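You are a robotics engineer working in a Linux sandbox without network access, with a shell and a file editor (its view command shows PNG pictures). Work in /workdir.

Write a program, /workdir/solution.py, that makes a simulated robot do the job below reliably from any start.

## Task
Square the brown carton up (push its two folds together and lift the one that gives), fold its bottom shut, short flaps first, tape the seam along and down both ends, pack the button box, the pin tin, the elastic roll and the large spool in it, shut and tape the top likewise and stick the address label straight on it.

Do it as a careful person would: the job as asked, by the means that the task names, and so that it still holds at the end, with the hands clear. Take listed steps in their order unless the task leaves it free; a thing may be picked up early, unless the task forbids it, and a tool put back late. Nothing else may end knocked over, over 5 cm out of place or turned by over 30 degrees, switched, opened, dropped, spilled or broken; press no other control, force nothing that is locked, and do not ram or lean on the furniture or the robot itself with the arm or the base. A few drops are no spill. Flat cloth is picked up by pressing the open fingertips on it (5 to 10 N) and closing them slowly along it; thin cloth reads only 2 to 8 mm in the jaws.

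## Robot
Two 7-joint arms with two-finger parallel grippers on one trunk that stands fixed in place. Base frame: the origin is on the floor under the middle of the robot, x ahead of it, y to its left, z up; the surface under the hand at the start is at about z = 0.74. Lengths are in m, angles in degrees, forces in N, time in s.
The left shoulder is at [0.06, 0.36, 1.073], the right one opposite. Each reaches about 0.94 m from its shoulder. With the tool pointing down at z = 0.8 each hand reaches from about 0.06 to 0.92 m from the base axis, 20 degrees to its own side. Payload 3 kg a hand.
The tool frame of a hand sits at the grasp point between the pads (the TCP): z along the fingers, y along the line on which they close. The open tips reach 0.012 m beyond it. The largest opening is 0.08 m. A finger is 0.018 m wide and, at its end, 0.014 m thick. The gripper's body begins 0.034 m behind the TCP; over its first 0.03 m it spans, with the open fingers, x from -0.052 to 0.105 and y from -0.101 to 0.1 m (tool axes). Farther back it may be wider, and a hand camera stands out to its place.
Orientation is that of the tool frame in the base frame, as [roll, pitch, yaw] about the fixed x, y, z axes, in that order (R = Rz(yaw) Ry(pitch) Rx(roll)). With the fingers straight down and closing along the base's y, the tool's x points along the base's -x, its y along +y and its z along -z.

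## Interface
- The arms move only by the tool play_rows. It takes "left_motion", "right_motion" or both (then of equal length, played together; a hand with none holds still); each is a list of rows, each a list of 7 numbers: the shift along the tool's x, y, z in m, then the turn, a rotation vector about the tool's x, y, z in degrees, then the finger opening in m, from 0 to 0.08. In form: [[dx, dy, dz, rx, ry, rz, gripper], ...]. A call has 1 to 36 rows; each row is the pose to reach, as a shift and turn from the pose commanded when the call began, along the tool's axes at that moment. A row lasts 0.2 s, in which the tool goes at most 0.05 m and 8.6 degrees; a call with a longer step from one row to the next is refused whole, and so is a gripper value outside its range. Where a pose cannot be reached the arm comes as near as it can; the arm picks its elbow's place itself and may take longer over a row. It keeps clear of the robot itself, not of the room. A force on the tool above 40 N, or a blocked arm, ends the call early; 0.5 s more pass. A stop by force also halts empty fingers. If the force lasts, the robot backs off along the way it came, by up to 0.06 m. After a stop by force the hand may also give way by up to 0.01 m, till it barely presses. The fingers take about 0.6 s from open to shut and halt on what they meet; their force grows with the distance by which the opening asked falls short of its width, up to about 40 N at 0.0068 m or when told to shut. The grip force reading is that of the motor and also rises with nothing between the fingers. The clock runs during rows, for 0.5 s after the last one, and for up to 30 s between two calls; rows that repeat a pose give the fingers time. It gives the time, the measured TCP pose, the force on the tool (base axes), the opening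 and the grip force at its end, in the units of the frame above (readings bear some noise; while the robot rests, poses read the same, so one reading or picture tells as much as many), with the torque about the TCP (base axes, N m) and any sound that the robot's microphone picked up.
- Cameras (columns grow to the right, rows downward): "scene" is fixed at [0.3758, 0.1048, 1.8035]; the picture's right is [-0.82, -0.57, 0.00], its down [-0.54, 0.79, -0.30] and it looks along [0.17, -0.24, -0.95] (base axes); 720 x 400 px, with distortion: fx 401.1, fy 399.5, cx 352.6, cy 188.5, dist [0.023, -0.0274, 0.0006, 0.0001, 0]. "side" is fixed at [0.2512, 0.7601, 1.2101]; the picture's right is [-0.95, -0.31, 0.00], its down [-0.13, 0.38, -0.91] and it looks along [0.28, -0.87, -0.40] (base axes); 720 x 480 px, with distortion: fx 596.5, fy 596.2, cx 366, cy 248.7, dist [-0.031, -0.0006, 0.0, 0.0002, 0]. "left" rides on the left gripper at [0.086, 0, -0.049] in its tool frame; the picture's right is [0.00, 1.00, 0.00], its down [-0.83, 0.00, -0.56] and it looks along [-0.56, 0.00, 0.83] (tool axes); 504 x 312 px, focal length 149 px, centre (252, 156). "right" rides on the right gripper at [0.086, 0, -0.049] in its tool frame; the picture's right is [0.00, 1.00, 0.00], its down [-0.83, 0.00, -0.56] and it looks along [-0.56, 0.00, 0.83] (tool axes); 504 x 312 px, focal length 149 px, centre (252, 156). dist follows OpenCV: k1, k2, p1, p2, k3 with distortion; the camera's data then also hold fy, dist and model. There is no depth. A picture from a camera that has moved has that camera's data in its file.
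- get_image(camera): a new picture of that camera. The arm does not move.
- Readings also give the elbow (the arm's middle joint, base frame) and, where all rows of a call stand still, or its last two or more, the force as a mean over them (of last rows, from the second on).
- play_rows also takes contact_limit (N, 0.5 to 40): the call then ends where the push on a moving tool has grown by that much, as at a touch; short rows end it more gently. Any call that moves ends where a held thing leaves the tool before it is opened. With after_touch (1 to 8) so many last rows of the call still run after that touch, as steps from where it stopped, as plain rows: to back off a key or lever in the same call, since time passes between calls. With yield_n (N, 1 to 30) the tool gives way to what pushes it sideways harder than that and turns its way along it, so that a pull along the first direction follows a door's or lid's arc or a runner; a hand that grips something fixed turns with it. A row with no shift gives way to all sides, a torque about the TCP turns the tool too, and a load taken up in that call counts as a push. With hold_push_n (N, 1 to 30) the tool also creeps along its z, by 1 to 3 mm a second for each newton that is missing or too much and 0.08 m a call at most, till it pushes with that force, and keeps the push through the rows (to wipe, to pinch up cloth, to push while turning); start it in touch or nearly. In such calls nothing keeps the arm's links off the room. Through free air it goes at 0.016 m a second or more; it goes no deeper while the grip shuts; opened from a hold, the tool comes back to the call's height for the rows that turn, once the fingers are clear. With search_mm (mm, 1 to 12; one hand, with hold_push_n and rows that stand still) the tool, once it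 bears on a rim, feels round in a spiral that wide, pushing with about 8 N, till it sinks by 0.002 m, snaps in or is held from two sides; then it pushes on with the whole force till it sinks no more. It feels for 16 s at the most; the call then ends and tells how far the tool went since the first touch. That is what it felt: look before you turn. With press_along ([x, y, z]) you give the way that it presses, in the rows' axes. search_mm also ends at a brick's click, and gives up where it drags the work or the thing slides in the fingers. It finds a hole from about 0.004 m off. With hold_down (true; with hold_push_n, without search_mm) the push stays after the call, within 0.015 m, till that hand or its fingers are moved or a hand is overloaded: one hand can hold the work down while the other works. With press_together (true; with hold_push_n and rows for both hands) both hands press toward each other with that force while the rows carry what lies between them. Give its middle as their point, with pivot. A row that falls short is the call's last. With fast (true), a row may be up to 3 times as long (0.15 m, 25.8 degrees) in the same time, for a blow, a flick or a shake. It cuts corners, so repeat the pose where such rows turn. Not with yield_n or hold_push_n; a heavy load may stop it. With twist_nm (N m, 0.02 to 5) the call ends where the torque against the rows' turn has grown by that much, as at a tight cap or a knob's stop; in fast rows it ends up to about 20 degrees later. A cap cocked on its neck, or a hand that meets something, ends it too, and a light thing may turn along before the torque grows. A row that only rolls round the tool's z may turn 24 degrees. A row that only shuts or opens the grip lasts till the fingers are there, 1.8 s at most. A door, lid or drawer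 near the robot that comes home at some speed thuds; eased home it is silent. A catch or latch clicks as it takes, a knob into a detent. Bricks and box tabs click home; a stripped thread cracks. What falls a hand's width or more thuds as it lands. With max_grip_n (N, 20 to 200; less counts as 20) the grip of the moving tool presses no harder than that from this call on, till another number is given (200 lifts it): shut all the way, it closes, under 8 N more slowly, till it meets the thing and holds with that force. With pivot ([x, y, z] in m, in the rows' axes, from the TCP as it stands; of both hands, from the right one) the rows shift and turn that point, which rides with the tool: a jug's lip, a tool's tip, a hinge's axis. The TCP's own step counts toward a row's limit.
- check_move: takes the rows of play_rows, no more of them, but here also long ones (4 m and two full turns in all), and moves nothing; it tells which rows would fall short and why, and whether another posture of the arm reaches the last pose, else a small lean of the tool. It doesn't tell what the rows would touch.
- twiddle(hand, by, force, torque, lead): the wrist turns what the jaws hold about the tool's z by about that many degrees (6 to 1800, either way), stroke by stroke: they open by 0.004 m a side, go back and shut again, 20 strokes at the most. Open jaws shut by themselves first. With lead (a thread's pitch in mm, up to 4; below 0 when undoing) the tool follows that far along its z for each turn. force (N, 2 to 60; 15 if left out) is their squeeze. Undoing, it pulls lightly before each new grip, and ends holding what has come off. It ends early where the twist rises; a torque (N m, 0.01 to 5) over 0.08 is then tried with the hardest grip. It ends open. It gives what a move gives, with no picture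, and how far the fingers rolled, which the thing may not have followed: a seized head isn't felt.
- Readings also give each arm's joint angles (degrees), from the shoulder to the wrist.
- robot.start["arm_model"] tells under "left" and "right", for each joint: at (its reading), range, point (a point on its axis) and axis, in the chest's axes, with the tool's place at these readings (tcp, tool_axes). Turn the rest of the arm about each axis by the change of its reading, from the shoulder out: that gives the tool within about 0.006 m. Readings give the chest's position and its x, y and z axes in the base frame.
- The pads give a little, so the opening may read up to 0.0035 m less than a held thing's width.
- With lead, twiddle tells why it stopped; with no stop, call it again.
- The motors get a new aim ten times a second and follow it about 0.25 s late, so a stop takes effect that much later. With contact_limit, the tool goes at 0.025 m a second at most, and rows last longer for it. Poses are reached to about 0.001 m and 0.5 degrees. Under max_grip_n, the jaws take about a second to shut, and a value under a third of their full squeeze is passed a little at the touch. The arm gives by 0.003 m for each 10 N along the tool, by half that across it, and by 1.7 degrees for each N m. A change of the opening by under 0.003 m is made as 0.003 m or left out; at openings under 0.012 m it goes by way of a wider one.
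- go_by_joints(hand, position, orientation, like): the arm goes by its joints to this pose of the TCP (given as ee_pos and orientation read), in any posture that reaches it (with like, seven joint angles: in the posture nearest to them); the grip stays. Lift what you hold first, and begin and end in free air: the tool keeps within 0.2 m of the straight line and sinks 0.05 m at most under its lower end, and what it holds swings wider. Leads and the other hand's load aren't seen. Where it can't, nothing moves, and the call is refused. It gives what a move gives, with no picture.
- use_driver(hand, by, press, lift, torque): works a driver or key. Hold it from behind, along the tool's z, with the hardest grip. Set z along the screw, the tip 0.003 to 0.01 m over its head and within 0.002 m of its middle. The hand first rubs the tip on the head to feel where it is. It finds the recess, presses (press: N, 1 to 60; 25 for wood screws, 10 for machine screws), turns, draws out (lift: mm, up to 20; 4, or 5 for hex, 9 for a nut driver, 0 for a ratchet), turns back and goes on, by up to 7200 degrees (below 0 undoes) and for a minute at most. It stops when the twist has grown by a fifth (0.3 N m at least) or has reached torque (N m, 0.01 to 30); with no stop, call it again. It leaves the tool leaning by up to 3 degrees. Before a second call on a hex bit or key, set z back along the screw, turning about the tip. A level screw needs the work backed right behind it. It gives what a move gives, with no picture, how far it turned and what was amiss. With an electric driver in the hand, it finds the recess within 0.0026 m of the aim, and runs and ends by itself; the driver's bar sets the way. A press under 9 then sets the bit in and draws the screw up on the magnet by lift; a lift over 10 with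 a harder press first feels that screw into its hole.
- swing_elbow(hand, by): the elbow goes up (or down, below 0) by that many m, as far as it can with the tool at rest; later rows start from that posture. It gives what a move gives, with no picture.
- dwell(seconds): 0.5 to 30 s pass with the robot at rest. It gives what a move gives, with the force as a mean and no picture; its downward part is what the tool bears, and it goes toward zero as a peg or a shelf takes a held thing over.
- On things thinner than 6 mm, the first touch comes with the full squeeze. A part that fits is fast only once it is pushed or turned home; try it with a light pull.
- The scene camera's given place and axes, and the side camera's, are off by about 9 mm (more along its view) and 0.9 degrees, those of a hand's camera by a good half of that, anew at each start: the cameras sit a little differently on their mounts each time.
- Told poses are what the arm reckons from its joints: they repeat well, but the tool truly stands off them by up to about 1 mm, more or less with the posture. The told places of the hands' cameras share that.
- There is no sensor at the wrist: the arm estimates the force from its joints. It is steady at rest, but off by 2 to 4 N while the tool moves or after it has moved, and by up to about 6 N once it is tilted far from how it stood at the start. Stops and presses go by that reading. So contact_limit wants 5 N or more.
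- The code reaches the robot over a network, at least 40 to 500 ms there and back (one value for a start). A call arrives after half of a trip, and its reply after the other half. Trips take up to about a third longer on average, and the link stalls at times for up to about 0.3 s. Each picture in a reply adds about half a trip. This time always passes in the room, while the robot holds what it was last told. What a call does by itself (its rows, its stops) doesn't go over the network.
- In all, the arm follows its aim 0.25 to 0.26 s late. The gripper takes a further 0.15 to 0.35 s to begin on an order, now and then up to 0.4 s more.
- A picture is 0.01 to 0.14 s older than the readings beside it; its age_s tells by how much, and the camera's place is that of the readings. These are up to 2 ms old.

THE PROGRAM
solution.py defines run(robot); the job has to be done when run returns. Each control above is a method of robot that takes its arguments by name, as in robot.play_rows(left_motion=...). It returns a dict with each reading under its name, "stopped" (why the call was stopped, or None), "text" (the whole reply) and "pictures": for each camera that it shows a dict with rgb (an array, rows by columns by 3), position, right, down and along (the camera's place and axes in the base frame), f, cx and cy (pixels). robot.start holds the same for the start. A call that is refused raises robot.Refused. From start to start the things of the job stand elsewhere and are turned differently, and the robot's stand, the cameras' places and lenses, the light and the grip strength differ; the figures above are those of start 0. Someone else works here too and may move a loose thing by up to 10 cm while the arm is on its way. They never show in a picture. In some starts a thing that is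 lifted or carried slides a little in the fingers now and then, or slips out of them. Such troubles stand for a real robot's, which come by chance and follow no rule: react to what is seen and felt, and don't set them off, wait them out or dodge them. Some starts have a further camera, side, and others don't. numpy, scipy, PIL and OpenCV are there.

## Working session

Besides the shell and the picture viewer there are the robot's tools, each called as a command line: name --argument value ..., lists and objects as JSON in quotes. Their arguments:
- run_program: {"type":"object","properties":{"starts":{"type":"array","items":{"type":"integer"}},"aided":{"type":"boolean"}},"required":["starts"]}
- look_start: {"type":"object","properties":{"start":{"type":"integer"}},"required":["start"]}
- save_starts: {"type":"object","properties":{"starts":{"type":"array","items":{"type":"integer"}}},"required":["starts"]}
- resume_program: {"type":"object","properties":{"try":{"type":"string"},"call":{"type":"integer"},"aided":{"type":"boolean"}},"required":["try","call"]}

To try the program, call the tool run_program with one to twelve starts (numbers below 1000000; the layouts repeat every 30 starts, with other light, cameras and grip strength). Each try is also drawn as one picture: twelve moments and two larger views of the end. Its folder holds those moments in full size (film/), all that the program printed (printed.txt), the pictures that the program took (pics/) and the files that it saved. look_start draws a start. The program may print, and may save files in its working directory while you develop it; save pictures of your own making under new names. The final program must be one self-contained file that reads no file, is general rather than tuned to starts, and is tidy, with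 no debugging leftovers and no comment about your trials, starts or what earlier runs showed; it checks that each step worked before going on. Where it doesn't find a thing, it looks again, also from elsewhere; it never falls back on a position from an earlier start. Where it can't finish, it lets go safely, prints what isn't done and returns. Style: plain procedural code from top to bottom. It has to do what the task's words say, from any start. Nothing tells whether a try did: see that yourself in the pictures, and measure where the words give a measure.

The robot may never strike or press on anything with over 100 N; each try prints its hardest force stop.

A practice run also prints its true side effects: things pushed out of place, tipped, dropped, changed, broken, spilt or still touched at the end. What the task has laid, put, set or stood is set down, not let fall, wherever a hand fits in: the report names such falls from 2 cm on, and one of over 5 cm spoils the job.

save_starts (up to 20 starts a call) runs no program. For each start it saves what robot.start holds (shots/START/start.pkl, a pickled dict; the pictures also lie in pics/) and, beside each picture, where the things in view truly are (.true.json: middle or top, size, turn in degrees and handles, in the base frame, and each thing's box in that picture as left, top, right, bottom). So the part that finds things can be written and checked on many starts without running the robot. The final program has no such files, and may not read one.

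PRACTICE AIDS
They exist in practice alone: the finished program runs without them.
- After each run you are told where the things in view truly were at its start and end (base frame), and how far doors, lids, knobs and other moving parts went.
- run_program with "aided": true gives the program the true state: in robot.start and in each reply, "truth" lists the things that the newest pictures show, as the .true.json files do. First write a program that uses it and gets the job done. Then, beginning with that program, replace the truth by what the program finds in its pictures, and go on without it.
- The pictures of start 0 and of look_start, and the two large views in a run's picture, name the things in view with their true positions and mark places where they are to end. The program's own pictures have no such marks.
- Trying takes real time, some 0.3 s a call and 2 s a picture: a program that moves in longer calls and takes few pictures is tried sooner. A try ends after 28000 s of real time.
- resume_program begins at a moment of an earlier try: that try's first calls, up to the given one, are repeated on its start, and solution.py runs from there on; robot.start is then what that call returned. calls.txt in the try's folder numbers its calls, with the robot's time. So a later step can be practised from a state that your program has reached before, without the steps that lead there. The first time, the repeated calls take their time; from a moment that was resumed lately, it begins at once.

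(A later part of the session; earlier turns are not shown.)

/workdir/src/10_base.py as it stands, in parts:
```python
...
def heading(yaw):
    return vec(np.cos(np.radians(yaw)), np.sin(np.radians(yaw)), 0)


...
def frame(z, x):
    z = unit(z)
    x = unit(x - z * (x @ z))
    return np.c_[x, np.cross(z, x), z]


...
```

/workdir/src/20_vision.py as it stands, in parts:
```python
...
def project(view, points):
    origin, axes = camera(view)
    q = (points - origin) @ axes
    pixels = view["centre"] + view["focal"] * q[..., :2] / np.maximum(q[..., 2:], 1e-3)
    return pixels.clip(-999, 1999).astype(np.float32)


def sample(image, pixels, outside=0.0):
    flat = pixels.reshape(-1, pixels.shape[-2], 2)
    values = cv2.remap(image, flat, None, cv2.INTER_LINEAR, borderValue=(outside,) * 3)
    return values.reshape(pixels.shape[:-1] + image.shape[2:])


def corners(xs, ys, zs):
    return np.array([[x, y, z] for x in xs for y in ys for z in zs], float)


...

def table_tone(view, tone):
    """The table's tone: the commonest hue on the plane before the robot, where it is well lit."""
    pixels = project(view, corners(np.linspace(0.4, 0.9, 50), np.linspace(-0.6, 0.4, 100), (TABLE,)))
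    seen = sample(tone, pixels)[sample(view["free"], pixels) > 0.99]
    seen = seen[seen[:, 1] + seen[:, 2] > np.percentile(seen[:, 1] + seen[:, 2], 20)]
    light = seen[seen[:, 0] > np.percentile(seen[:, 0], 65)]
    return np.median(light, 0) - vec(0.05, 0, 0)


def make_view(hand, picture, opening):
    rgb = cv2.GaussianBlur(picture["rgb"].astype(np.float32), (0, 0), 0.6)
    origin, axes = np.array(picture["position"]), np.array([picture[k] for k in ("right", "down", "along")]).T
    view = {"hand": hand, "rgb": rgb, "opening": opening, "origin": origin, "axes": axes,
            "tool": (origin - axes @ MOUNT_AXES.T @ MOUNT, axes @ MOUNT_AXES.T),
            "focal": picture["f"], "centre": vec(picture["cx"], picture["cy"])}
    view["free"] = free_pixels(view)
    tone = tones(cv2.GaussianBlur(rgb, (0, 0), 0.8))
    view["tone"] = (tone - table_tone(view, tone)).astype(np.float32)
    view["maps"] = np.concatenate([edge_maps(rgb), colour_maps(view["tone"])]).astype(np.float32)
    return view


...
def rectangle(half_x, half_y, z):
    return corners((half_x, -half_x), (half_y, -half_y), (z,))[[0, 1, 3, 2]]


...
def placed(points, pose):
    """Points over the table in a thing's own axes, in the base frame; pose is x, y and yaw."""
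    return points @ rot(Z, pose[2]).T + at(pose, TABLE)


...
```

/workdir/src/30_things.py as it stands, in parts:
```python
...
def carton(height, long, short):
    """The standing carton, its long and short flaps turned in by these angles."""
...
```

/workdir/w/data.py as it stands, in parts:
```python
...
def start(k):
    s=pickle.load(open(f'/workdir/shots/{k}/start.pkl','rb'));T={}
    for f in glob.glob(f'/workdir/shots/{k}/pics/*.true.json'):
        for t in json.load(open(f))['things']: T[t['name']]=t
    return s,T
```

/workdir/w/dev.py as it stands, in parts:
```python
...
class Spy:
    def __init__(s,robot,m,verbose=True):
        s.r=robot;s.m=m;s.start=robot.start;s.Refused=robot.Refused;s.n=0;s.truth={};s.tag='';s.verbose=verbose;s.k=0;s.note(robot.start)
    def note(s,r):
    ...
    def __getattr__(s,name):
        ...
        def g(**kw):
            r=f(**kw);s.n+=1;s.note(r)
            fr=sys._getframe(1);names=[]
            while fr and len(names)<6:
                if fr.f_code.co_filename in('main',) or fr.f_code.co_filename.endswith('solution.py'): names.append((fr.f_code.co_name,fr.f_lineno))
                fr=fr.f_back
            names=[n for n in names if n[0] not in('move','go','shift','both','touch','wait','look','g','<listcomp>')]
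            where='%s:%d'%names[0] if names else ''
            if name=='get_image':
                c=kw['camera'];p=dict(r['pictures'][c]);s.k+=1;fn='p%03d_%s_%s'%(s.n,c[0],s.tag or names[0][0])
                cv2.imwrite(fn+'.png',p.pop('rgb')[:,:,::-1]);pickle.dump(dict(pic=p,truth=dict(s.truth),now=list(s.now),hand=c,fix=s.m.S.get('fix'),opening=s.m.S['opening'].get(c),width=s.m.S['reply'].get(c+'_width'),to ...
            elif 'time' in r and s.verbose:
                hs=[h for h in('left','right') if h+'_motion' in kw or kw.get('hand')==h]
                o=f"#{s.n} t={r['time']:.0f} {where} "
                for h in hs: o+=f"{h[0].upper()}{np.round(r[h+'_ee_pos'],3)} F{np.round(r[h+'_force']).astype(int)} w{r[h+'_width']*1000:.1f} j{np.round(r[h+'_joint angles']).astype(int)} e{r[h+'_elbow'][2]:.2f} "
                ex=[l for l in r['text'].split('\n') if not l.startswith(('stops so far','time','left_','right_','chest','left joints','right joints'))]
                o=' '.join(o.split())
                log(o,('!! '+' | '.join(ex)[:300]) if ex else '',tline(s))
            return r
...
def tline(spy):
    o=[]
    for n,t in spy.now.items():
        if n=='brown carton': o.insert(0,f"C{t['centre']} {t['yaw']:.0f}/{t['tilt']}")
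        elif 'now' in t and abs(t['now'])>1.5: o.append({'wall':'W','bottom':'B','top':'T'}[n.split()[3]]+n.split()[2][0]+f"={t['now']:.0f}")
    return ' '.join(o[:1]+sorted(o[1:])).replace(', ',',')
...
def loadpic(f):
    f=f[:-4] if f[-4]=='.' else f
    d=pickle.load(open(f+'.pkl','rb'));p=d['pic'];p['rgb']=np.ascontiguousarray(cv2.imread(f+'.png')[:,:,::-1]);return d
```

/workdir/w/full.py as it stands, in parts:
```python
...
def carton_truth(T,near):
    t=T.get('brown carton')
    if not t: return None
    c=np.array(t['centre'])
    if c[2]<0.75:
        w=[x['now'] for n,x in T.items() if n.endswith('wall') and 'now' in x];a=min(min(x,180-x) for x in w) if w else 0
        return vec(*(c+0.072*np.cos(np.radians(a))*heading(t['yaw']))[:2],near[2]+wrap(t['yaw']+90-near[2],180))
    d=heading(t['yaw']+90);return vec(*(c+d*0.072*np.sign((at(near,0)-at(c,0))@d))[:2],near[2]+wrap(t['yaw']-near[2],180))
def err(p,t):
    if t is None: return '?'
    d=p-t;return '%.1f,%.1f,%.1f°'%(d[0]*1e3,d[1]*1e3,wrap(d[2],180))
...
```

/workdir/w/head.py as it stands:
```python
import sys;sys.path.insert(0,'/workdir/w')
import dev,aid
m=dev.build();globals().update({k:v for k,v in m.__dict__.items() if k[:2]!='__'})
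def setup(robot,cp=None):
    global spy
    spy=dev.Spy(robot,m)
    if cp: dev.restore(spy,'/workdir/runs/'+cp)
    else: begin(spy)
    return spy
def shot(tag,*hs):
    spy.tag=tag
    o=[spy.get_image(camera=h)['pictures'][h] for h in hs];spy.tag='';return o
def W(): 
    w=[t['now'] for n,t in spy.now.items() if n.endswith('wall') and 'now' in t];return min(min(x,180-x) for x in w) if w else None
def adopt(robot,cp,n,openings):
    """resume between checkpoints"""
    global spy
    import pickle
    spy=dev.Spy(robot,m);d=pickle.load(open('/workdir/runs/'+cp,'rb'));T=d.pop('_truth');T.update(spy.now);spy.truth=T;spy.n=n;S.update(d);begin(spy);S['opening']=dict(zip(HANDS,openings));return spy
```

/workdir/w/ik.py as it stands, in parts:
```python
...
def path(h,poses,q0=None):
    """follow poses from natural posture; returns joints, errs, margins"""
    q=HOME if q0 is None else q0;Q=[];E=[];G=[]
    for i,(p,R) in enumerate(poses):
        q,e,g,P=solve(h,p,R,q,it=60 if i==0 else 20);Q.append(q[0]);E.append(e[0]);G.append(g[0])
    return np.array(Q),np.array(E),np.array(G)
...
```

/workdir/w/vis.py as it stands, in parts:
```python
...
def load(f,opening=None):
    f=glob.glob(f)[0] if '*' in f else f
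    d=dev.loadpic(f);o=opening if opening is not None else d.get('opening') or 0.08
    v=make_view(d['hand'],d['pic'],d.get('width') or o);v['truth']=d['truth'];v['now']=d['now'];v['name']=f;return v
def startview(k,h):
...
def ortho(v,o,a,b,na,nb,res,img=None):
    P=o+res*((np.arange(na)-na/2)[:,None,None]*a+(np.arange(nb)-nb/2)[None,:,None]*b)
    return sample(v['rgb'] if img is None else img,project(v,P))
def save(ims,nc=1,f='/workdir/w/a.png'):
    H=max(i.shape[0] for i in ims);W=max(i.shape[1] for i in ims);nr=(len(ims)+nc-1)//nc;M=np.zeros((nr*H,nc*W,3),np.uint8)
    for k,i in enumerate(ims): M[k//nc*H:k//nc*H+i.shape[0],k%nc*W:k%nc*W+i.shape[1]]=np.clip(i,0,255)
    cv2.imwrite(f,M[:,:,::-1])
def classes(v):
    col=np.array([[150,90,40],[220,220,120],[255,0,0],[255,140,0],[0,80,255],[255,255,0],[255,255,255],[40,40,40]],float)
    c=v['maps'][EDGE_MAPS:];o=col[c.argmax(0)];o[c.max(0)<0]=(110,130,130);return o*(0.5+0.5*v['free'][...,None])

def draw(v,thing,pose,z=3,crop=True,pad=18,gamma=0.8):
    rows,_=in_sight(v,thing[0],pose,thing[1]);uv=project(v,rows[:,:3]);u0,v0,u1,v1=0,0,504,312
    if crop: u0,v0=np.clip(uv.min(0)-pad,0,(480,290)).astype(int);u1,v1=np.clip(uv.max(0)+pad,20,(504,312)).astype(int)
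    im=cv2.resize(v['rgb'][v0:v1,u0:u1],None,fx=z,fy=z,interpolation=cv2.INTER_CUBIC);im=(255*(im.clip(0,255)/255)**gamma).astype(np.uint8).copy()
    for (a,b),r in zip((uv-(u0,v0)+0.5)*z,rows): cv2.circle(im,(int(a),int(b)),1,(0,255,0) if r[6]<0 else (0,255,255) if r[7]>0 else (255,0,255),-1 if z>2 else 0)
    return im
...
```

```bash
cd /workdir; for k in 0 17; do echo == $k; grep -E "FIND|SURVEY" runs/080_start$k/log.txt | cut -c1-170 | sed 's/  */ /g'; done; tail -12 runs/080_start0/log.txt | cut -c1-330; tail -8 runs/080_start17/log.txt | cut -c1-200
```

```text
== 0
 FIND flat carton [ 0.58 -0.222 0.776] s=0.68 err=0.4,-1.7,0.8° span=0.22 cpu=0.4 
 FIND tape gun [ 0.614 -0.517 6.585] s=0.71 err=4.4,3.2,-3.4° span=0.22 cpu=0.3 
 FIND label [0.719 0.072 0.462] s=0.63 err=-0.1,1.7,0.5° span=0.22 cpu=0.5 
 FIND board [ 0.512 0.211 -13.409] s=0.52 err=-2.1,-1.7,0.6° span=0.2 cpu=0.4 
 FIND button box [ 0.451 0.181 -10.04 ] s=0.78 err=-1.7,-1.8,1.0° span=0.13 cpu=0.3 
 FIND pin tin [ 0.553 0.157 -18.001] s=0.72 err=-1.2,-1.2,1.0° span=0.13 cpu=0.4 
 FIND elastic roll [ 0.471 0.267 -13.395] s=0.85 err=-2.6,-1.3,0.6° span=0.13 cpu=0.0 
 FIND large spool [ 0.573 0.243 -13.402] s=0.83 err=-2.0,-1.1,0.6° span=0.13 cpu=0.0 
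 SURVEY edge 0.390 flat carton 0.2,-0.8,0.4° | tape gun 4.4,3.2,-3.4° | label 1.0,0.9,0.1° | board 0.7,0.1,0.4° | button box 0.9,-0.2,0.4° | pin tin 1.1,-0.5,-0.1° | e
 FIND flat carton [ 0.497 -0.204 -0.337] s=0.70 err=0.2,-2.2,0.7° span=0.03 cpu=0.0 
 FIND carton [ 0.495 -0.251 0.733] s=0.61 err=-0.7,-1.3,0.7° span=0.03 cpu=0.1 C[0.496,-0.242,0.742] -90/0 Wb=96 Wl=84 Wr=84
 FIND carton [ 0.505 -0.227 89.693] s=0.60 err=1.5,-1.7,-0.3° span=0.03 cpu=0.1 C[0.432,-0.225,0.861] -90/90 Wl=88 Wr=88
 FIND carton [ 0.506 -0.226 89.887] s=0.55 err=1.9,-0.4,-0.1° span=0.03 cpu=0.1 C[0.432,-0.226,0.861] -90/90 Bl=52 Br=55 Wl=90 Wr=90
 FIND carton [ 0.502 -0.23 91.033] s=0.57 err=1.6,-1.1,0.0° span=0.03 cpu=0.1 C[0.428,-0.23,0.861] -89/90 Bl=84 Br=85 Wl=88 Wr=88
 FIND carton [ 0.575 -0.199 -0.825] s=0.64 err=-2.1,-0.5,-2.8° span=0.03 cpu=0.1 C[0.575,-0.127,0.861] -178/90 Bl=84 Br=84 Wb=93 Wr=87
 FIND carton [ 0.576 -0.204 -1.047] s=0.41 err=-0.1,2.5,-0.0° span=0.03 cpu=0.1 C[0.577,-0.134,0.861] 179/90 Bb=90 Bf=90 Bl=91 Br=91 Wb=90 Wl=90 Wr=90
 FIND tape gun [ 0.612 -0.519 10.472] s=0.49 err=2.0,0.9,0.5° span=0.015 cpu=0.0 
== 17
 FIND flat carton [ 0.574 -0.259 -21.077] s=0.60 err=-0.9,-2.4,-0.1° span=0.22 cpu=0.4 
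 FIND tape gun [ 0.613 -0.541 8.41 ] s=0.69 err=-0.6,2.5,-4.6° span=0.22 cpu=0.4 
 FIND label [ 0.709 0.046 -17.855] s=0.57 err=1.4,-0.7,0.1° span=0.22 cpu=0.5 
 FIND board [ 0.528 0.171 67.136] s=0.53 err=2.0,-2.0,0.1° span=0.2 cpu=0.5 
 FIND button box [ 0.508 0.237 70.293] s=0.73 err=2.6,-0.7,0.3° span=0.13 cpu=0.4 
 FIND pin tin [ 0.467 0.141 63.17 ] s=0.72 err=1.6,-0.8,1.2° span=0.13 cpu=0.4 
 FIND elastic roll [ 0.588 0.203 67.177] s=0.82 err=1.4,-0.9,0.2° span=0.13 cpu=0.0 
 FIND large spool [ 0.548 0.108 67.146] s=0.79 err=1.7,-0.4,0.1° span=0.13 cpu=0.0 
 SURVEY edge 0.390 flat carton 1.9,-1.0,0.4° | tape gun -0.6,2.5,-4.6° | label 1.5,1.0,0.6° | board 1.1,-0.0,0.4° | button box 1.4,0.4,0.4° | pin tin 0.9,-0.0,0.5° | e
 FIND flat carton [ 0.497 -0.253 -4.044] s=0.68 err=0.7,-3.1,-0.0° span=0.03 cpu=0.0 
 FIND flat carton [ 0.495 -0.249 -0.793] s=0.69 err=1.4,-3.2,0.2° span=0.03 cpu=0.0 
 FIND carton [ 0.493 -0.298 0.073] s=0.60 err=1.5,0.3,0.1° span=0.03 cpu=0.1 C[0.491,-0.29,0.742] -90/0 Wb=97 Wl=83 Wr=83
 FIND carton [ 0.507 -0.275 89.446] s=0.54 err=2.4,1.3,0.4° span=0.03 cpu=0.1 C[0.433,-0.275,0.861] -91/90 Wl=92 Wr=92
 FIND carton [ 0.508 -0.276 89.342] s=0.52 err=2.7,-1.1,0.3° span=0.03 cpu=0.1 C[0.433,-0.274,0.861] -91/90 Bl=54 Br=54 Wl=90 Wr=90
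 FIND carton [ 0.505 -0.282 91.579] s=0.51 err=2.5,-3.5,-0.4° span=0.03 cpu=0.1 C[0.43,-0.281,0.861] -88/90 Bl=88 Br=85 Wl=89 Wr=89
 FIND carton [ 0.578 -0.222 -0.217] s=0.55 err=-0.2,-0.6,-2.2° span=0.03 cpu=0.1 C[0.576,-0.149,0.861] -178/90 Bl=88 Br=85 Wb=93
 FIND carton [ 0.572 -0.229 0.578] s=0.29 err=-5.0,0.0,0.6° span=0.03 cpu=0.1 C[0.577,-0.157,0.861] -180/90 Bb=90 Bf=90 Bl=90 Br=90 Tf=2 Wb=91 Wl=89 Wr=89
 FIND tape gun [ 0.618 -0.544 13.42 ] s=0.48 err=3.8,-0.4,0.4° span=0.015 cpu=0.0 
 FIND tape gun [ 0.617 -0.544 13.331] s=0.42 err=2.5,-0.1,0.3° span=0.015 cpu=0.0 
 FIND carton [ 0.58 -0.228 0.358] s=0.57 err=0.7,-0.3,-0.6° span=0.03 cpu=0.1 C[0.578,-0.156,0.861] -179/90 Bb=90 Bf=90 Bl=90 Br=90 Wb=91
 FIND carton [ 0.506 -0.274 0.607] s=0.66 err=2.9,-1.4,0.6° span=0.03 cpu=0.1 C[0.503,-0.201,0.792] 0/90 Wb=91
 FIND carton [ 0.505 -0.275 1.615] s=0.64 err=3.7,-0.8,0.6° span=0.03 cpu=0.1 C[0.5,-0.202,0.792] 1/90 Tb=-88 Tf=-90 Wb=91
 FIND button box [ 0.506 0.238 70.228] s=0.58 err=1.1,-0.3,0.2° span=0.015 cpu=0.0 
 FIND pin tin [ 0.466 0.142 62.241] s=0.68 err=1.0,0.0,0.2° span=0.015 cpu=0.0 
 FIND elastic roll [ 0.588 0.204 68.232] s=0.82 err=0.8,-0.1,1.2° span=0.015 cpu=0.0 
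#109 t=239 tape_seam:996 R[ 0.824 -0.208 1.005] F[1 2 0] w21.8 j[-15 60 19 62 73 85 91] e1.17  C[0.577,-0.134,0.861] 179/90 Bb=90 Bf=90 Bl=91 Br=91 Wb=90 Wr=90
#110 t=241 roll_on_wall:989 R[ 0.805 -0.209 1.006] F[6 2 0] w21.8 j[-17 55 20 70 74 84 86] e1.19 !! heard: rip C[0.577,-0.134,0.861] 179/90 Bb=90 Bf=90 Bl=91 Br=91 Wb=90 Wr=90
#111 t=242 roll_on_wall:992 R[ 0.804 -0.21 1.006] F[8 3 1] w21.8 j[-17 55 20 71 74 84 86] e1.19  C[0.577,-0.134,0.861] 179/90 Bb=90 Bf=90 Bl=91 Br=91 Wb=90 Wr=90
#112 t=244 roll_on_wall:989 R[ 0.804 -0.209 1.024] F[5 0 0] w21.8 j[-17 53 20 71 75 84 87] e1.20 !! heard: rip C[0.576,-0.133,0.862] 179/90 Bb=90 Bf=90 Bl=91 Br=91 Wb=91 Wr=90
#113 t=245 roll_on_wall:992 R[ 0.802 -0.209 1.024] F[7 1 0] w21.8 j[-17 53 20 72 75 84 87] e1.20  C[0.576,-0.133,0.862] 179/90 Bb=90 Bf=90 Bl=91 Br=91 Wb=91 Wl=90 Wr=89
#114 t=247 roll_on_wall:989 R[ 0.802 -0.209 1.045] F[ 7 1 -2] w21.8 j[-18 51 20 72 75 84 88] e1.21 !! heard: rip C[0.575,-0.133,0.862] 179/90 Bb=90 Bf=90 Bl=91 Br=91 Wb=91 Wl=89 Wr=89
#115 t=253 tape_seam:999 R[ 0.71 -0.206 1.102] F[1 0 1] w21.8 j[-25 30 24 99 79 85 54] e1.31 !! heard: rip C[0.576,-0.133,0.861] 179/90 Bb=90 Bf=90 Bl=91 Br=91 Tf=2 Wb=91 Wr=89
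#116 t=258 tape_seam:1001 R[ 0.586 -0.204 1.107] F[0 0 9] w21.8 j[-30 9 24 126 84 90 34] e1.37 !! heard: rip, rip, rip C[0.576,-0.132,0.861] 179/90 Bb=90 Bf=90 Bl=91 Br=91 Tf=2 Wb=91 Wr=89
#117 t=261 tape_seam:1003 L[ 0.577 -0.143 0.937] F[-1 2 2] w59.8 j[ 34 32 6 102 81 38 62] e1.30  C[0.576,-0.132,0.861] 179/90 Bb=90 Bf=90 Bl=90 Br=90 Tf=2 Wb=91 Wl=89 Wr=89
#118 t=263 tape_seam:1005 L[ 0.578 -0.144 0.927] F[-2 1 27] w59.8 j[ 33 33 7 102 83 38 60] e1.29  C[0.576,-0.132,0.861] 179/90 Bb=90 Bf=90 Bl=90 Br=90 Tf=2 Wb=91 Wl=89 Wr=89
#119 t=270 tape_seam:1007 R[ 0.346 -0.198 1.053] F[-4 2 6] w21.8 j[-30 -25 20 168 85 103 -21] e1.39 !! heard: rip, rip, rip, rip C[0.576,-0.129,0.861] 179/90 Bb=90 Bf=90 Bl=90 Br=90 Tf=4 Wb=91 Wl=89 Wr=89
#120 t=274 tape_seam:1008 R[ 0.308 -0.198 1.016] F[0 1 1] w21.8 j[-64 -36 55 174 90 122 -44] e1.36 !! right hand out of reach, approached as far as the arm can: row 13 (row 13: joint 4 at its end (1 is at the shoulder); short by 0.005 m and 1.0 degrees) C[0.576,-0.129,0.861] 179/90 Bb=90 Bf=90 Bl=90 Br=90 Tf=4 Wb=91 Wl=89 Wr=89
#206 t=480 pack:1100 L[ 0.464 -0.263 0.811] F[ 1 -1 2] w50.4 j[ 24 68 51 72 -54 64 -98] e1.14  C[0.501,-0.202,0.792] 1/90 Bb=90 Bf=90 Bl=90 Br=90 Tb=-88 Tf=-90 Wb=91 Wl=89
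#207 t=484 pack:1101 L[ 0.474 -0.065 0.949] F[ 1 -2 2] w50.4 j[ -16 38 69 114 -42 58 -105] e1.30  C[0.501,-0.202,0.792] 1/90 Bf=90 Bl=90 Br=90 Tf=-90 Wl=89 Wr=89
#208 t=485 pack:1088 L[ 0.474 -0.065 0.95 ] F[ 1 -2 2] w79.9 j[ -16 38 69 114 -42 59 -105] e1.30  C[0.501,-0.202,0.792] 1/90 Bf=90 Bl=90 Br=90 Tf=-90 Wl=89 Wr=89
#209 t=488 reach:207 L[0.588 0.205 0.909] F[ 0 -1 0] w79.9 j[ -4 14 20 127 -8 40 -23] e1.36  C[0.501,-0.202,0.792] 1/90 Tb=-88 Tf=-90 Wb=91
   FIND elastic roll [ 0.588  0.204 68.232] s=0.82 err=0.8,-0.1,1.2° span=0.015 cpu=0.0 
#211 t=489 pack:1091 L[0.588 0.203 0.824] F[-1 0 2] w79.9 j[ -1 25 16 126 -14 30 -18] e1.32  C[0.501,-0.202,0.792] 1/90 Tb=-88 Tf=-90 Wb=91
#212 t=491 pack:1092 L[0.587 0.204 0.774] F[0 0 2] w79.9 j[ 2 32 13 125 -18 25 -16] e1.30  C[0.501,-0.202,0.792] 1/90 Tb=-88 Tf=-90 Wb=91
#213 t=495 pack:1093 L[0.587 0.204 0.774] F[0 0 2] w0.0 j[ 2 32 13 125 -18 25 -16] e1.30  C[0.501,-0.202,0.792] 1/90 Tb=-88 Tf=-90 Wb=91
```

```bash
cd /workdir; cat w/ik.py; grep -E "tape_seam|roll_on|gun" runs/080_start17/log.txt | grep -v FIND | sed 's/ C\[.*//' | cut -c1-170
```

```text
import numpy as np,pickle
from scipy.spatial.transform import Rotation as Rot
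_s=pickle.load(open('/workdir/shots/0/start.pkl','rb'));AM=_s['arm_model'];CH=np.array([0,0,1.073])
M={h:{k:np.array(v,float) for k,v in AM[h].items()} for h in AM}
def _rot(a,t):
    K=np.array([[0,-a[2],a[1]],[a[2],0,-a[0]],[-a[1],a[0],0]])
    return np.eye(3)+np.sin(t)[:,None,None]*K+(1-np.cos(t))[:,None,None]*(K@K)
def fk(h,q):
    """q (N,7) deg -> p,R,points,axes"""
    m=M[h];q=np.atleast_2d(q);N=len(q);R=np.tile(np.eye(3),(N,1,1));t=np.zeros((N,3));P=[];A=[]
    for i in range(7):
        a=m['axis'][i]/np.linalg.norm(m['axis'][i]);p=m['point'][i]
        P.append(R@p+t+CH);A.append(R@a)
        Ri=_rot(a,np.radians(q[:,i]-m['at'][i]))
        t=t+np.einsum('nij,nj->ni',R,p-Ri@p);R=R@Ri
    return R@m['tcp']+t+CH,R@m['tool_axes'].T,np.stack(P,1),np.stack(A,1)
def solve(h,p,R,q,it=60,bias=0.3):
    m=M[h];lo,hi=m['range'].T;q=np.array(np.atleast_2d(q),float);mid=(lo+hi)/2;half=(hi-lo)/2
    for k in range(it):
        pp,RR,P,A=fk(h,q)
        e=np.c_[p-pp,0.3*Rot.from_matrix(R@RR.transpose(0,2,1)).as_rotvec()]
        J=np.concatenate([np.cross(A,pp[:,None]-P),0.3*A],2).transpose(0,2,1)
        Ji=J.transpose(0,2,1)@np.linalg.inv(J@J.transpose(0,2,1)+1e-4*np.eye(6))
        dq=np.einsum('nij,nj->ni',Ji,e)
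        if k<it-8:
            n=-bias*((q-mid)/half)**5;n[:,2]-=bias*0.15*np.radians(q[:,2])
            dq+=n-np.einsum('nij,nj->ni',Ji@J,n)
        dq*=np.minimum(1,0.4/np.abs(dq).max(1,keepdims=True).clip(1e-9))
        q=np.clip(q+np.degrees(dq),lo,hi)
    pp,RR,P,A=fk(h,q)
    err=np.linalg.norm(np.c_[p-pp,0.3*Rot.from_matrix(R@RR.transpose(0,2,1)).as_rotvec()],axis=1)
    return q,err,np.minimum(q-lo,hi-q).min(1),P
HOME=np.array([10,15,0,120,0,45,0.])
def path(h,poses,q0=None):
    """follow poses from natural posture; returns joints, errs, margins"""
    q=HOME if q0 is None else q0;Q=[];E=[];G=[]
    for i,(p,R) in enumerate(poses):
        q,e,g,P=solve(h,p,R,q,it=60 if i==0 else 20);Q.append(q[0]);E.append(e[0]);G.append(g[0])
    return np.array(Q),np.array(E),np.array(G)
def allsol(h,p,R,n=40,seed=0):
    lo,hi=M[h]['range'].T;rg=np.random.default_rng(seed);q=rg.uniform(lo,hi,(n,7));q[:,:3]=rg.uniform([-60,-30,-60],[60,60,60],(n,3))
    q,e,g,P=solve(h,p,R,q,it=100);ok=e<0.002;o=[]
    for i in np.argsort(-g):
        if ok[i] and all(np.abs(q[i]-x).max()>25 for x,_,_ in o): o.append((q[i],g[i],P[i]))
    return o
   SURVEY edge 0.390  flat carton 1.9,-1.0,0.4° | tape gun -0.6,2.5,-4.6° | label 1.5,1.0,0.6° | board 1.1,-0.0,0.4° | button box 1.4,0.4,0.4° | pin tin 0.9,-0.0,0.5° | e
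#116 t=254 take_gun:951 R[ 0.582 -0.569 0.869] F[ 1 0 -2] w49.7 j[-30 20 8 125 -5 35 -32] e1.34 
#117 t=257 take_gun:952 R[ 0.583 -0.57 0.769] F[0 0 2] w49.7 j[-28 34 5 122 -7 24 -30] e1.29 
#118 t=259 take_gun:953 R[ 0.583 -0.57 0.769] F[-1 1 5] w22.0 j[-28 33 5 122 -7 24 -30] e1.29 
#119 t=261 take_gun:956 R[ 0.582 -0.57 0.788] F[-1 2 -6] w22.0 j[-28 31 6 123 -7 26 -31] e1.30 
#120 t=265 take_gun:957 R[ 0.497 -0.424 1.081] F[-5 3 -4] w22.0 j[-51 12 16 125 62 111 -50] e1.37 
#121 t=270 tape_seam:996 R[ 0.826 -0.229 1.005] F[-4 3 -3] w22.0 j[-19 63 24 58 68 87 93] e1.15 
#122 t=272 roll_on_wall:989 R[ 0.806 -0.23 1.006] F[ 1 4 -3] w22.0 j[-21 57 24 68 69 85 88] e1.18 !! heard: rip
#123 t=274 roll_on_wall:989 R[ 0.806 -0.23 1.024] F[ 0 3 -3] w22.0 j[-21 56 25 68 69 85 90] e1.19 !! heard: rip
#124 t=275 roll_on_wall:992 R[ 0.804 -0.229 1.025] F[ 1 3 -2] w22.0 j[-21 55 25 69 69 85 89] e1.19 
#125 t=277 roll_on_wall:989 R[ 0.804 -0.229 1.046] F[ 0 5 -4] w22.3 j[-22 53 25 69 70 85 91] e1.20 !! heard: rip
#126 t=278 roll_on_wall:992 R[ 0.803 -0.229 1.046] F[ 1 5 -2] w22.3 j[-22 53 25 70 70 85 90] e1.20 
#127 t=285 tape_seam:999 R[ 0.712 -0.229 1.103] F[-5 4 -1] w22.0 j[-31 32 29 97 75 86 56] e1.30 !! heard: rip
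#128 t=289 tape_seam:1001 R[ 0.587 -0.228 1.106] F[-4 3 1] w22.0 j[-38 11 30 124 81 92 35] e1.37 !! heard: rip, rip, rip
#129 t=293 tape_seam:1003 L[ 0.578 -0.17 0.938] F[2 0 0] w60.1 j[23 36 22 99 74 30 65] e1.28 
#130 t=295 tape_seam:1005 L[ 0.579 -0.171 0.928] F[ 1 -1 22] w60.1 j[22 37 23 99 75 30 63] e1.28 
#131 t=302 tape_seam:1007 R[ 0.347 -0.228 1.054] F[-6 4 1] w22.0 j[-42 -22 24 166 79 108 -23] e1.39 !! heard: rip, rip, rip
#132 t=309 tape_seam:1008 R[ 0.281 -0.228 0.953] F[-4 4 -1] w22.0 j[-42 -6 22 173 71 96 -74] e1.40 
#133 t=311 roll_on_wall:989 R[ 0.29 -0.228 0.962] F[-10 4 -2] w22.0 j[-41 -7 22 172 72 98 -68] e1.40 !! heard: rip
#134 t=312 roll_on_wall:989 R[ 0.29 -0.228 0.949] F[-8 4 1] w22.0 j[-41 -3 22 171 72 95 -71] e1.39 !! heard: rip
#135 t=314 roll_on_wall:989 R[ 0.29 -0.228 0.936] F[-8 4 -1] w22.0 j[-41 1 22 170 71 93 -73] e1.39 
#136 t=315 roll_on_wall:992 R[ 0.291 -0.227 0.935] F[-11 4 0] w22.0 j[-41 1 22 170 71 93 -73] e1.39 
#137 t=317 roll_on_wall:989 R[ 0.291 -0.228 0.924] F[-11 3 -1] w22.0 j[-41 5 22 169 71 91 -75] e1.38 !! heard: rip
#138 t=320 tape_seam:1013 R[ 0.369 -0.228 1.022] F[-5 4 -3] w22.7 j[-42 -12 26 162 78 102 -16] e1.40 
#139 t=321 tape_seam:1013 R[ 0.384 -0.228 1.03 ] F[-5 4 -2] w22.7 j[-41 -11 26 160 79 102 -9] e1.40 
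#140 t=322 tape_seam:1013 R[ 0.398 -0.228 1.036] F[-5 4 -2] w22.7 j[-41 -10 26 157 79 101 -2] e1.40 
#141 t=324 tape_seam:1013 R[ 0.414 -0.228 1.041] F[-7 3 -2] w22.7 j[-41 -8 27 155 80 100 4] e1.40 !! heard: snap
#142 t=327 tape_seam:1016 R[ 0.371 -0.229 1.17 ] F[-4 4 -2] w22.7 j[-40 -36 19 159 84 116 24] e1.38 
#143 t=330 tape_seam:1017 L[ 0.578 -0.077 1.079] F[ 1 -1 -2] w60.1 j[ 21 13 14 110 53 42 88] e1.36 
#144 t=337 put_gun_back:961 R[ 0.583 -0.569 0.78 ] F[ 0 0 -4] w22.0 j[-26 32 3 123 -5 26 -31] e1.30 
#145 t=339 put_gun_back:962 R[ 0.583 -0.57 0.77 ] F[-1 0 -1] w22.0 j[-26 33 4 123 -4 23 -32] e1.29 
#146 t=341 put_gun_back:963 R[ 0.583 -0.57 0.769] F[0 0 0] w50.0 j[-26 33 4 122 -5 24 -32] e1.29 
#147 t=343 put_gun_back:964 R[ 0.583 -0.569 0.868] F[0 2 1] w50.0 j[-27 20 5 125 -3 35 -33] e1.34 
```

View /workdir/runs/080_start17/film.png

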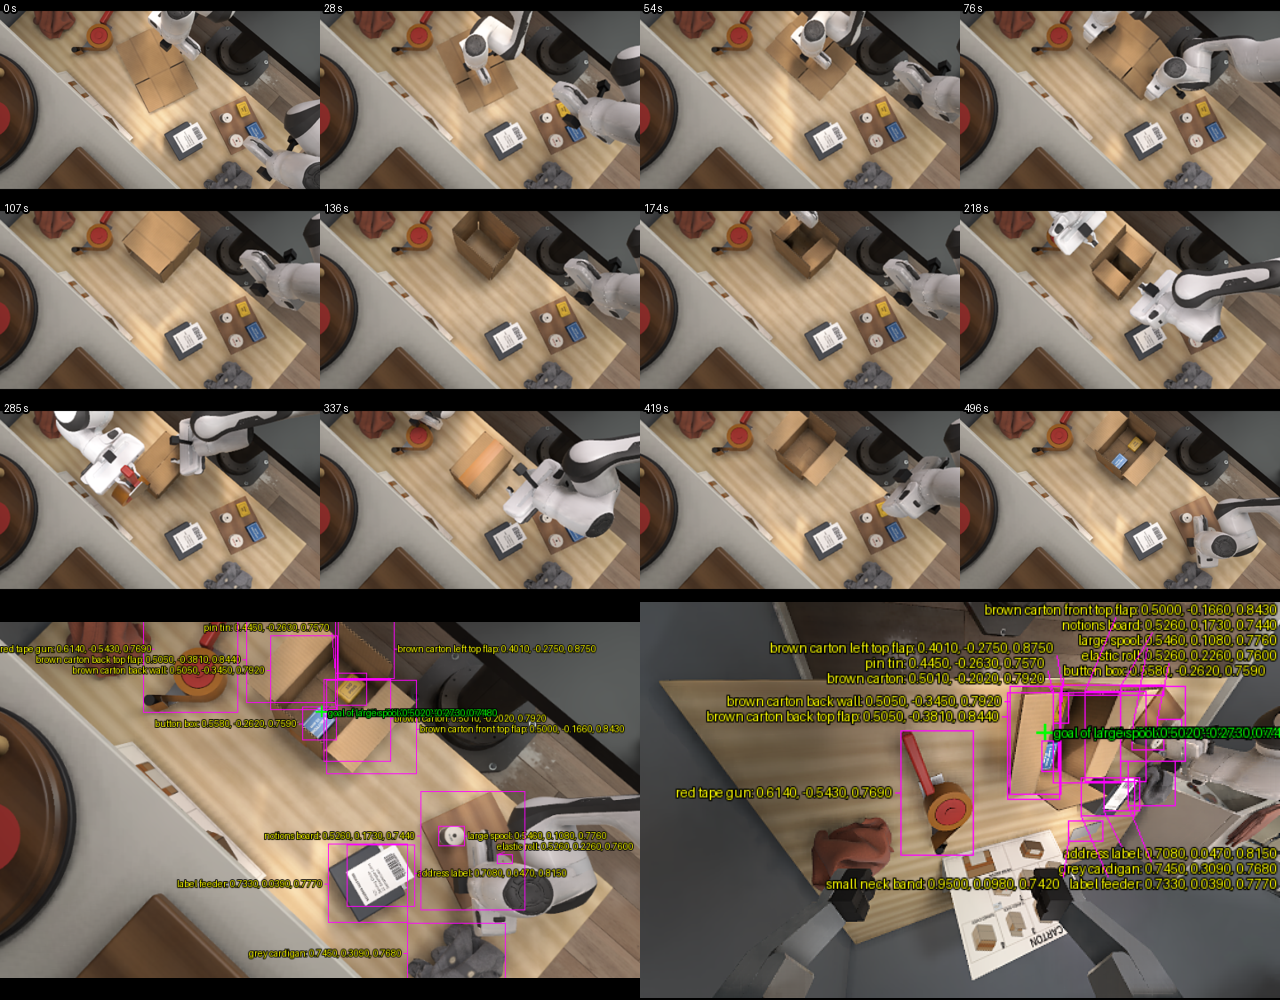

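```bash
cd /workdir/w; cat > t2.py <<'EOF'
from head import *
import ik
end=HALF_LONG+CARD/2
def gun(c,top,s,rise,swing):
    R=rot(heading(c[2]+90),-swing)@frame(heading(c[2]+90),Z);return at(c,top+rise)+s*heading(c[2])-R@ROLLER,R
def ok(c,h,far=0.025):
    top=TABLE+h+CARD/2
    def corner(a,sw,r):
        s,cc=np.sin(np.radians(a)),np.cos(np.radians(a));return gun(c,top,-(end-0.003+(r+0.003)*s),-0.003+(r+0.003)*cc,sw)
    near=[gun(c,top,0.003-end,0.008,55)]+[corner(a,55+a/3,0.014) for a in(30,60,90)]+[gun(c,top,-end-0.014,-0.011,85),gun(c,top,-end-0.004,-0.049,82),gun(c,top,-end-0.004,-0.049,65),gun(c,top,-end-0.04,-0.049,37)]
    Q,E,G=ik.path('right',near,np.array([-42,-22,24,166,79,108,-23.]))
    farp=[gun(c,top,end+0.045,0.06,-20),gun(c,top,end+far,-0.048,-30)]
    Q2,E2,G2=ik.path('right',farp,np.array([-19,63,24,58,68,87,93.]))
    return E.max()<0.001,E2.max()<0.001
for h in(BOTTOM_UP,UPRIGHT):
  for x in(0.535,0.58,0.625):
    o=[]
    for y in(-0.16,-0.2,-0.25,-0.3):
        yaws=np.arange(-24,34,2.);r=np.array([ok(vec(x,y,w),h) for w in yaws]);n=yaws[r[:,0]];f=yaws[r[:,1]]
        o.append(f'y{y}: {n.min() if len(n) else None}..{f.max() if len(f) else None}')
    print(h,x,' | '.join(o))
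EOF
time python3 t2.py; cat > t3.py <<'EOF'
from t1 import *
for k in range(30):
    s,T=data.start(k)
    print(k,[ (n[:6],T[n]['centre'][:2],T[n].get('yaw')) for n in('grey cardigan',) if n in T],end=' ')
EOF
cat layouts.py
```

```text
0.172 0.535 y-0.16: 12.0..26.0 | y-0.2: 8.0..28.0 | y-0.25: 4.0..28.0 | y-0.3: 0.0..28.0
0.172 0.58 y-0.16: 2.0..10.0 | y-0.2: 2.0..10.0 | y-0.25: -2.0..8.0 | y-0.3: -6.0..6.0
0.172 0.625 y-0.16: -24.0..-4.0 | y-0.2: -24.0..-4.0 | y-0.25: -12.0..-6.0 | y-0.3: -14.0..-8.0
0.105 0.535 y-0.16: 6.0..22.0 | y-0.2: 4.0..24.0 | y-0.25: 0.0..24.0 | y-0.3: -4.0..22.0
0.105 0.58 y-0.16: -24.0..6.0 | y-0.2: -6.0..6.0 | y-0.25: -8.0..6.0 | y-0.3: -12.0..2.0
0.105 0.625 y-0.16: -24.0..-6.0 | y-0.2: -24.0..-6.0 | y-0.25: -24.0..-8.0 | y-0.3: -24.0..-12.0
import json,glob,numpy as np
def things(s):
    T={}
    for f in sorted(glob.glob(f'/workdir/shots/{s}/pics/*.true.json')):
        for t in json.load(open(f))['things']: T[t['name']]=t
    return T
if __name__=='__main__':
  for s in range(30):
    T=things(s);o=f'{s:2d} '
    for n,k in(('brown carton','C'),('notions board','B'),('label feeder','F'),('red tape gun','G'),('grey cardigan','K')):
        t=T.get(n)
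        o+=f"{k}({t['centre'][0]:.2f},{t['centre'][1]:+.2f},{t.get('yaw',0):+4.0f}) " if t else k+' '*18
    o+=str([ (n,t.get('centre')) for n,t in T.items() if not n.startswith(('brown','notions','label f','red tape','grey card','button','pin','elastic','large','address'))])
    print(o)
real	0m57.067s
user	0m57.008s
sys	0m0.105s
```

```bash
cd /workdir/w; cat > t2.py <<'EOF'
from t1 import *
import full
def lv(f):
    d=dev.loadpic(glob.glob(f)[0]);S['mount']=d['mount'];return load(f)
ims=[]
for run,a,b in(('080_start0','p100','p101'),('080_start17','p110','p111')):
    V=[lv(f'/workdir/runs/{run}/{x}*.png') for x in(a,b)];th=carton(BOTTOM_UP,90,90);t=full.carton_truth(V[1]['truth'],vec(0.58,-0.21,0))
    for v in V:
        p,s=fit([v],th,t);print(run,v['hand'],t,full.err(p,t),round(s,2));ims+=[draw(v,th,t,z=1.1,crop=False)]
    ims.append(cv2.resize(classes(V[0]),None,fx=1.1,fy=1.1))
save(ims,3)
EOF
python3 t2.py
```

```text
080_start0 left [ 0.5757 -0.206  -1.    ] -6.8,2.7,0.2° 0.18
080_start0 right [ 0.5757 -0.206  -1.    ] 0.3,4.7,-1.2° 0.49
080_start17 left [ 0.577 -0.229  0.   ] -6.4,1.9,-0.5° 0.08
080_start17 right [ 0.577 -0.229  0.   ] -3.2,-0.5,-0.4° 0.35
```

View /workdir/w/a.png

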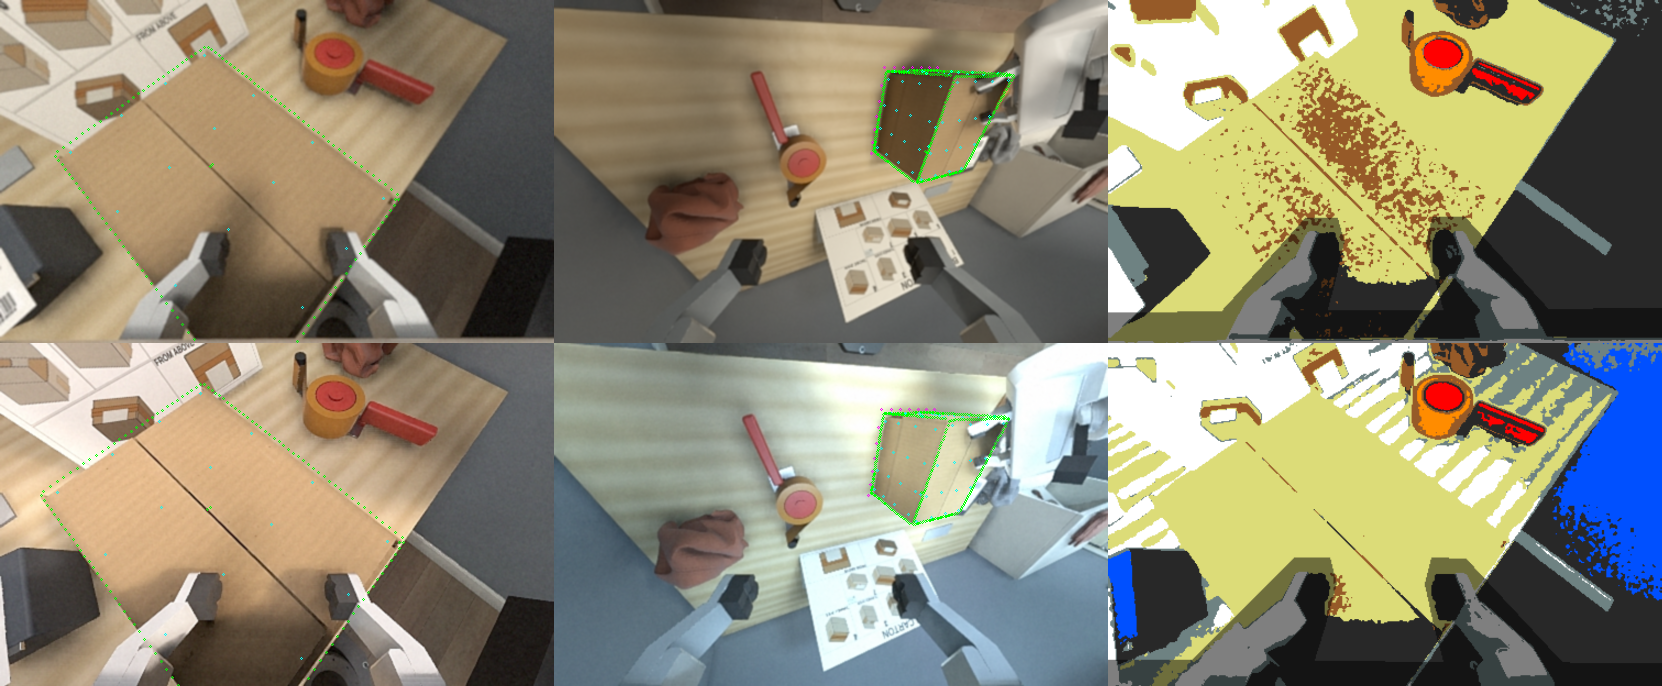

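```bash
cd /workdir; python3 - <<'EOF'
s=open('src/20_vision.py').read()
i=s.index('def table_tone');j=s.index('def make_view')
s=s[:i]+'''def table_tone(view, tone):
    """The table's tone: that of the well lit, warm parts of the plane before the robot, away from the carton."""
    free, edge = view["free"].copy(), S.get("edge", 0.45)
    if "carton" in S:
        body = placed(corners((0.11, -0.11), (0.09, -0.09), (0, 0.18)), S["carton"])
        cv2.fillConvexPoly(free, cv2.convexHull(project(view, body).astype(np.int32)), 0)
    pixels = project(view, corners(edge + np.linspace(0, 0.42, 50), np.linspace(-0.7, 0.4, 110), (TABLE,)))
    clear = sample(free, pixels) > 0.99
    seen = sample(tone, pixels)[clear] if clear.sum() > 100 else tone.reshape(-1, 3)
    seen = seen[seen[:, 1] + seen[:, 2] > np.percentile(seen[:, 1] + seen[:, 2], 20)]
    light = seen[seen[:, 0] >= np.percentile(seen[:, 0], 65)]
    return np.median(light, 0) - vec(0.05, 0, 0)


'''+s[j:]
open('src/20_vision.py','w').write(s)
s=open('w/dev.py').read()
s=s.replace("mount=s.m.S.get('mount'),","mount=s.m.S.get('mount'),state={k:v for k,v in s.m.S.items() if k not in('robot','reply','pose','opening','heard')},")
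s=s.replace("""        elif 'now' in t""","""        elif n in('button box','pin tin','elastic roll','large spool','red tape gun','address label'):
            key=(tuple(t['centre']),t['yaw'],t['tilt']);old=spy.last.get(n)
            if old and (np.abs(np.array(old[0])-key[0]).max()>0.0015 or abs(old[2]-key[2])>3): o.append(f"~{n.split()[-1]}{t['centre']}/{t['yaw']:.0f}/{t['tilt']}")
            spy.last[n]=key
        elif 'now' in t""")
s=s.replace("s.r=robot;","s.last={};s.r=robot;")
open('w/dev.py','w').write(s)
s=open('w/vis.py').read()
s=s.replace("    v=make_view(d['hand']","    if d.get('mount'): S['mount']=d['mount']\n    S.update(d.get('state',{}))\n    v=make_view(d['hand']")
open('w/vis.py','w').write(s)
EOF
cd w; cat > t2.py <<'EOF'
from t1 import *
import full
ims=[]
for run,a,b in(('080_start0','p100','p101'),('080_start17','p110','p111')):
    t=full.carton_truth(dev.loadpic(glob.glob(f'/workdir/runs/{run}/{b}*.png')[0])['truth'],vec(0.58,-0.21,0));S['carton']=t;S['edge']=0.39
    V=[load(f'/workdir/runs/{run}/{x}*.png') for x in(a,b)]
    for v in V:
        im=ortho(v,placed(vec(0,0,0.1737),t),-heading(t[2]),-heading(t[2]+90),520,400,0.0005).astype(np.uint8).copy()
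        cv2.rectangle(im,(200-147,260-204),(200+147,260+204),(0,255,0),1);cv2.line(im,(200,0),(200,50),(0,255,0));ims.append(im)
    ims.append(classes(V[0])[:,:400]);ims.append(classes(V[1])[:,104:])
save(ims,4)
EOF
python3 t2.py
```

```text
(no output)
```

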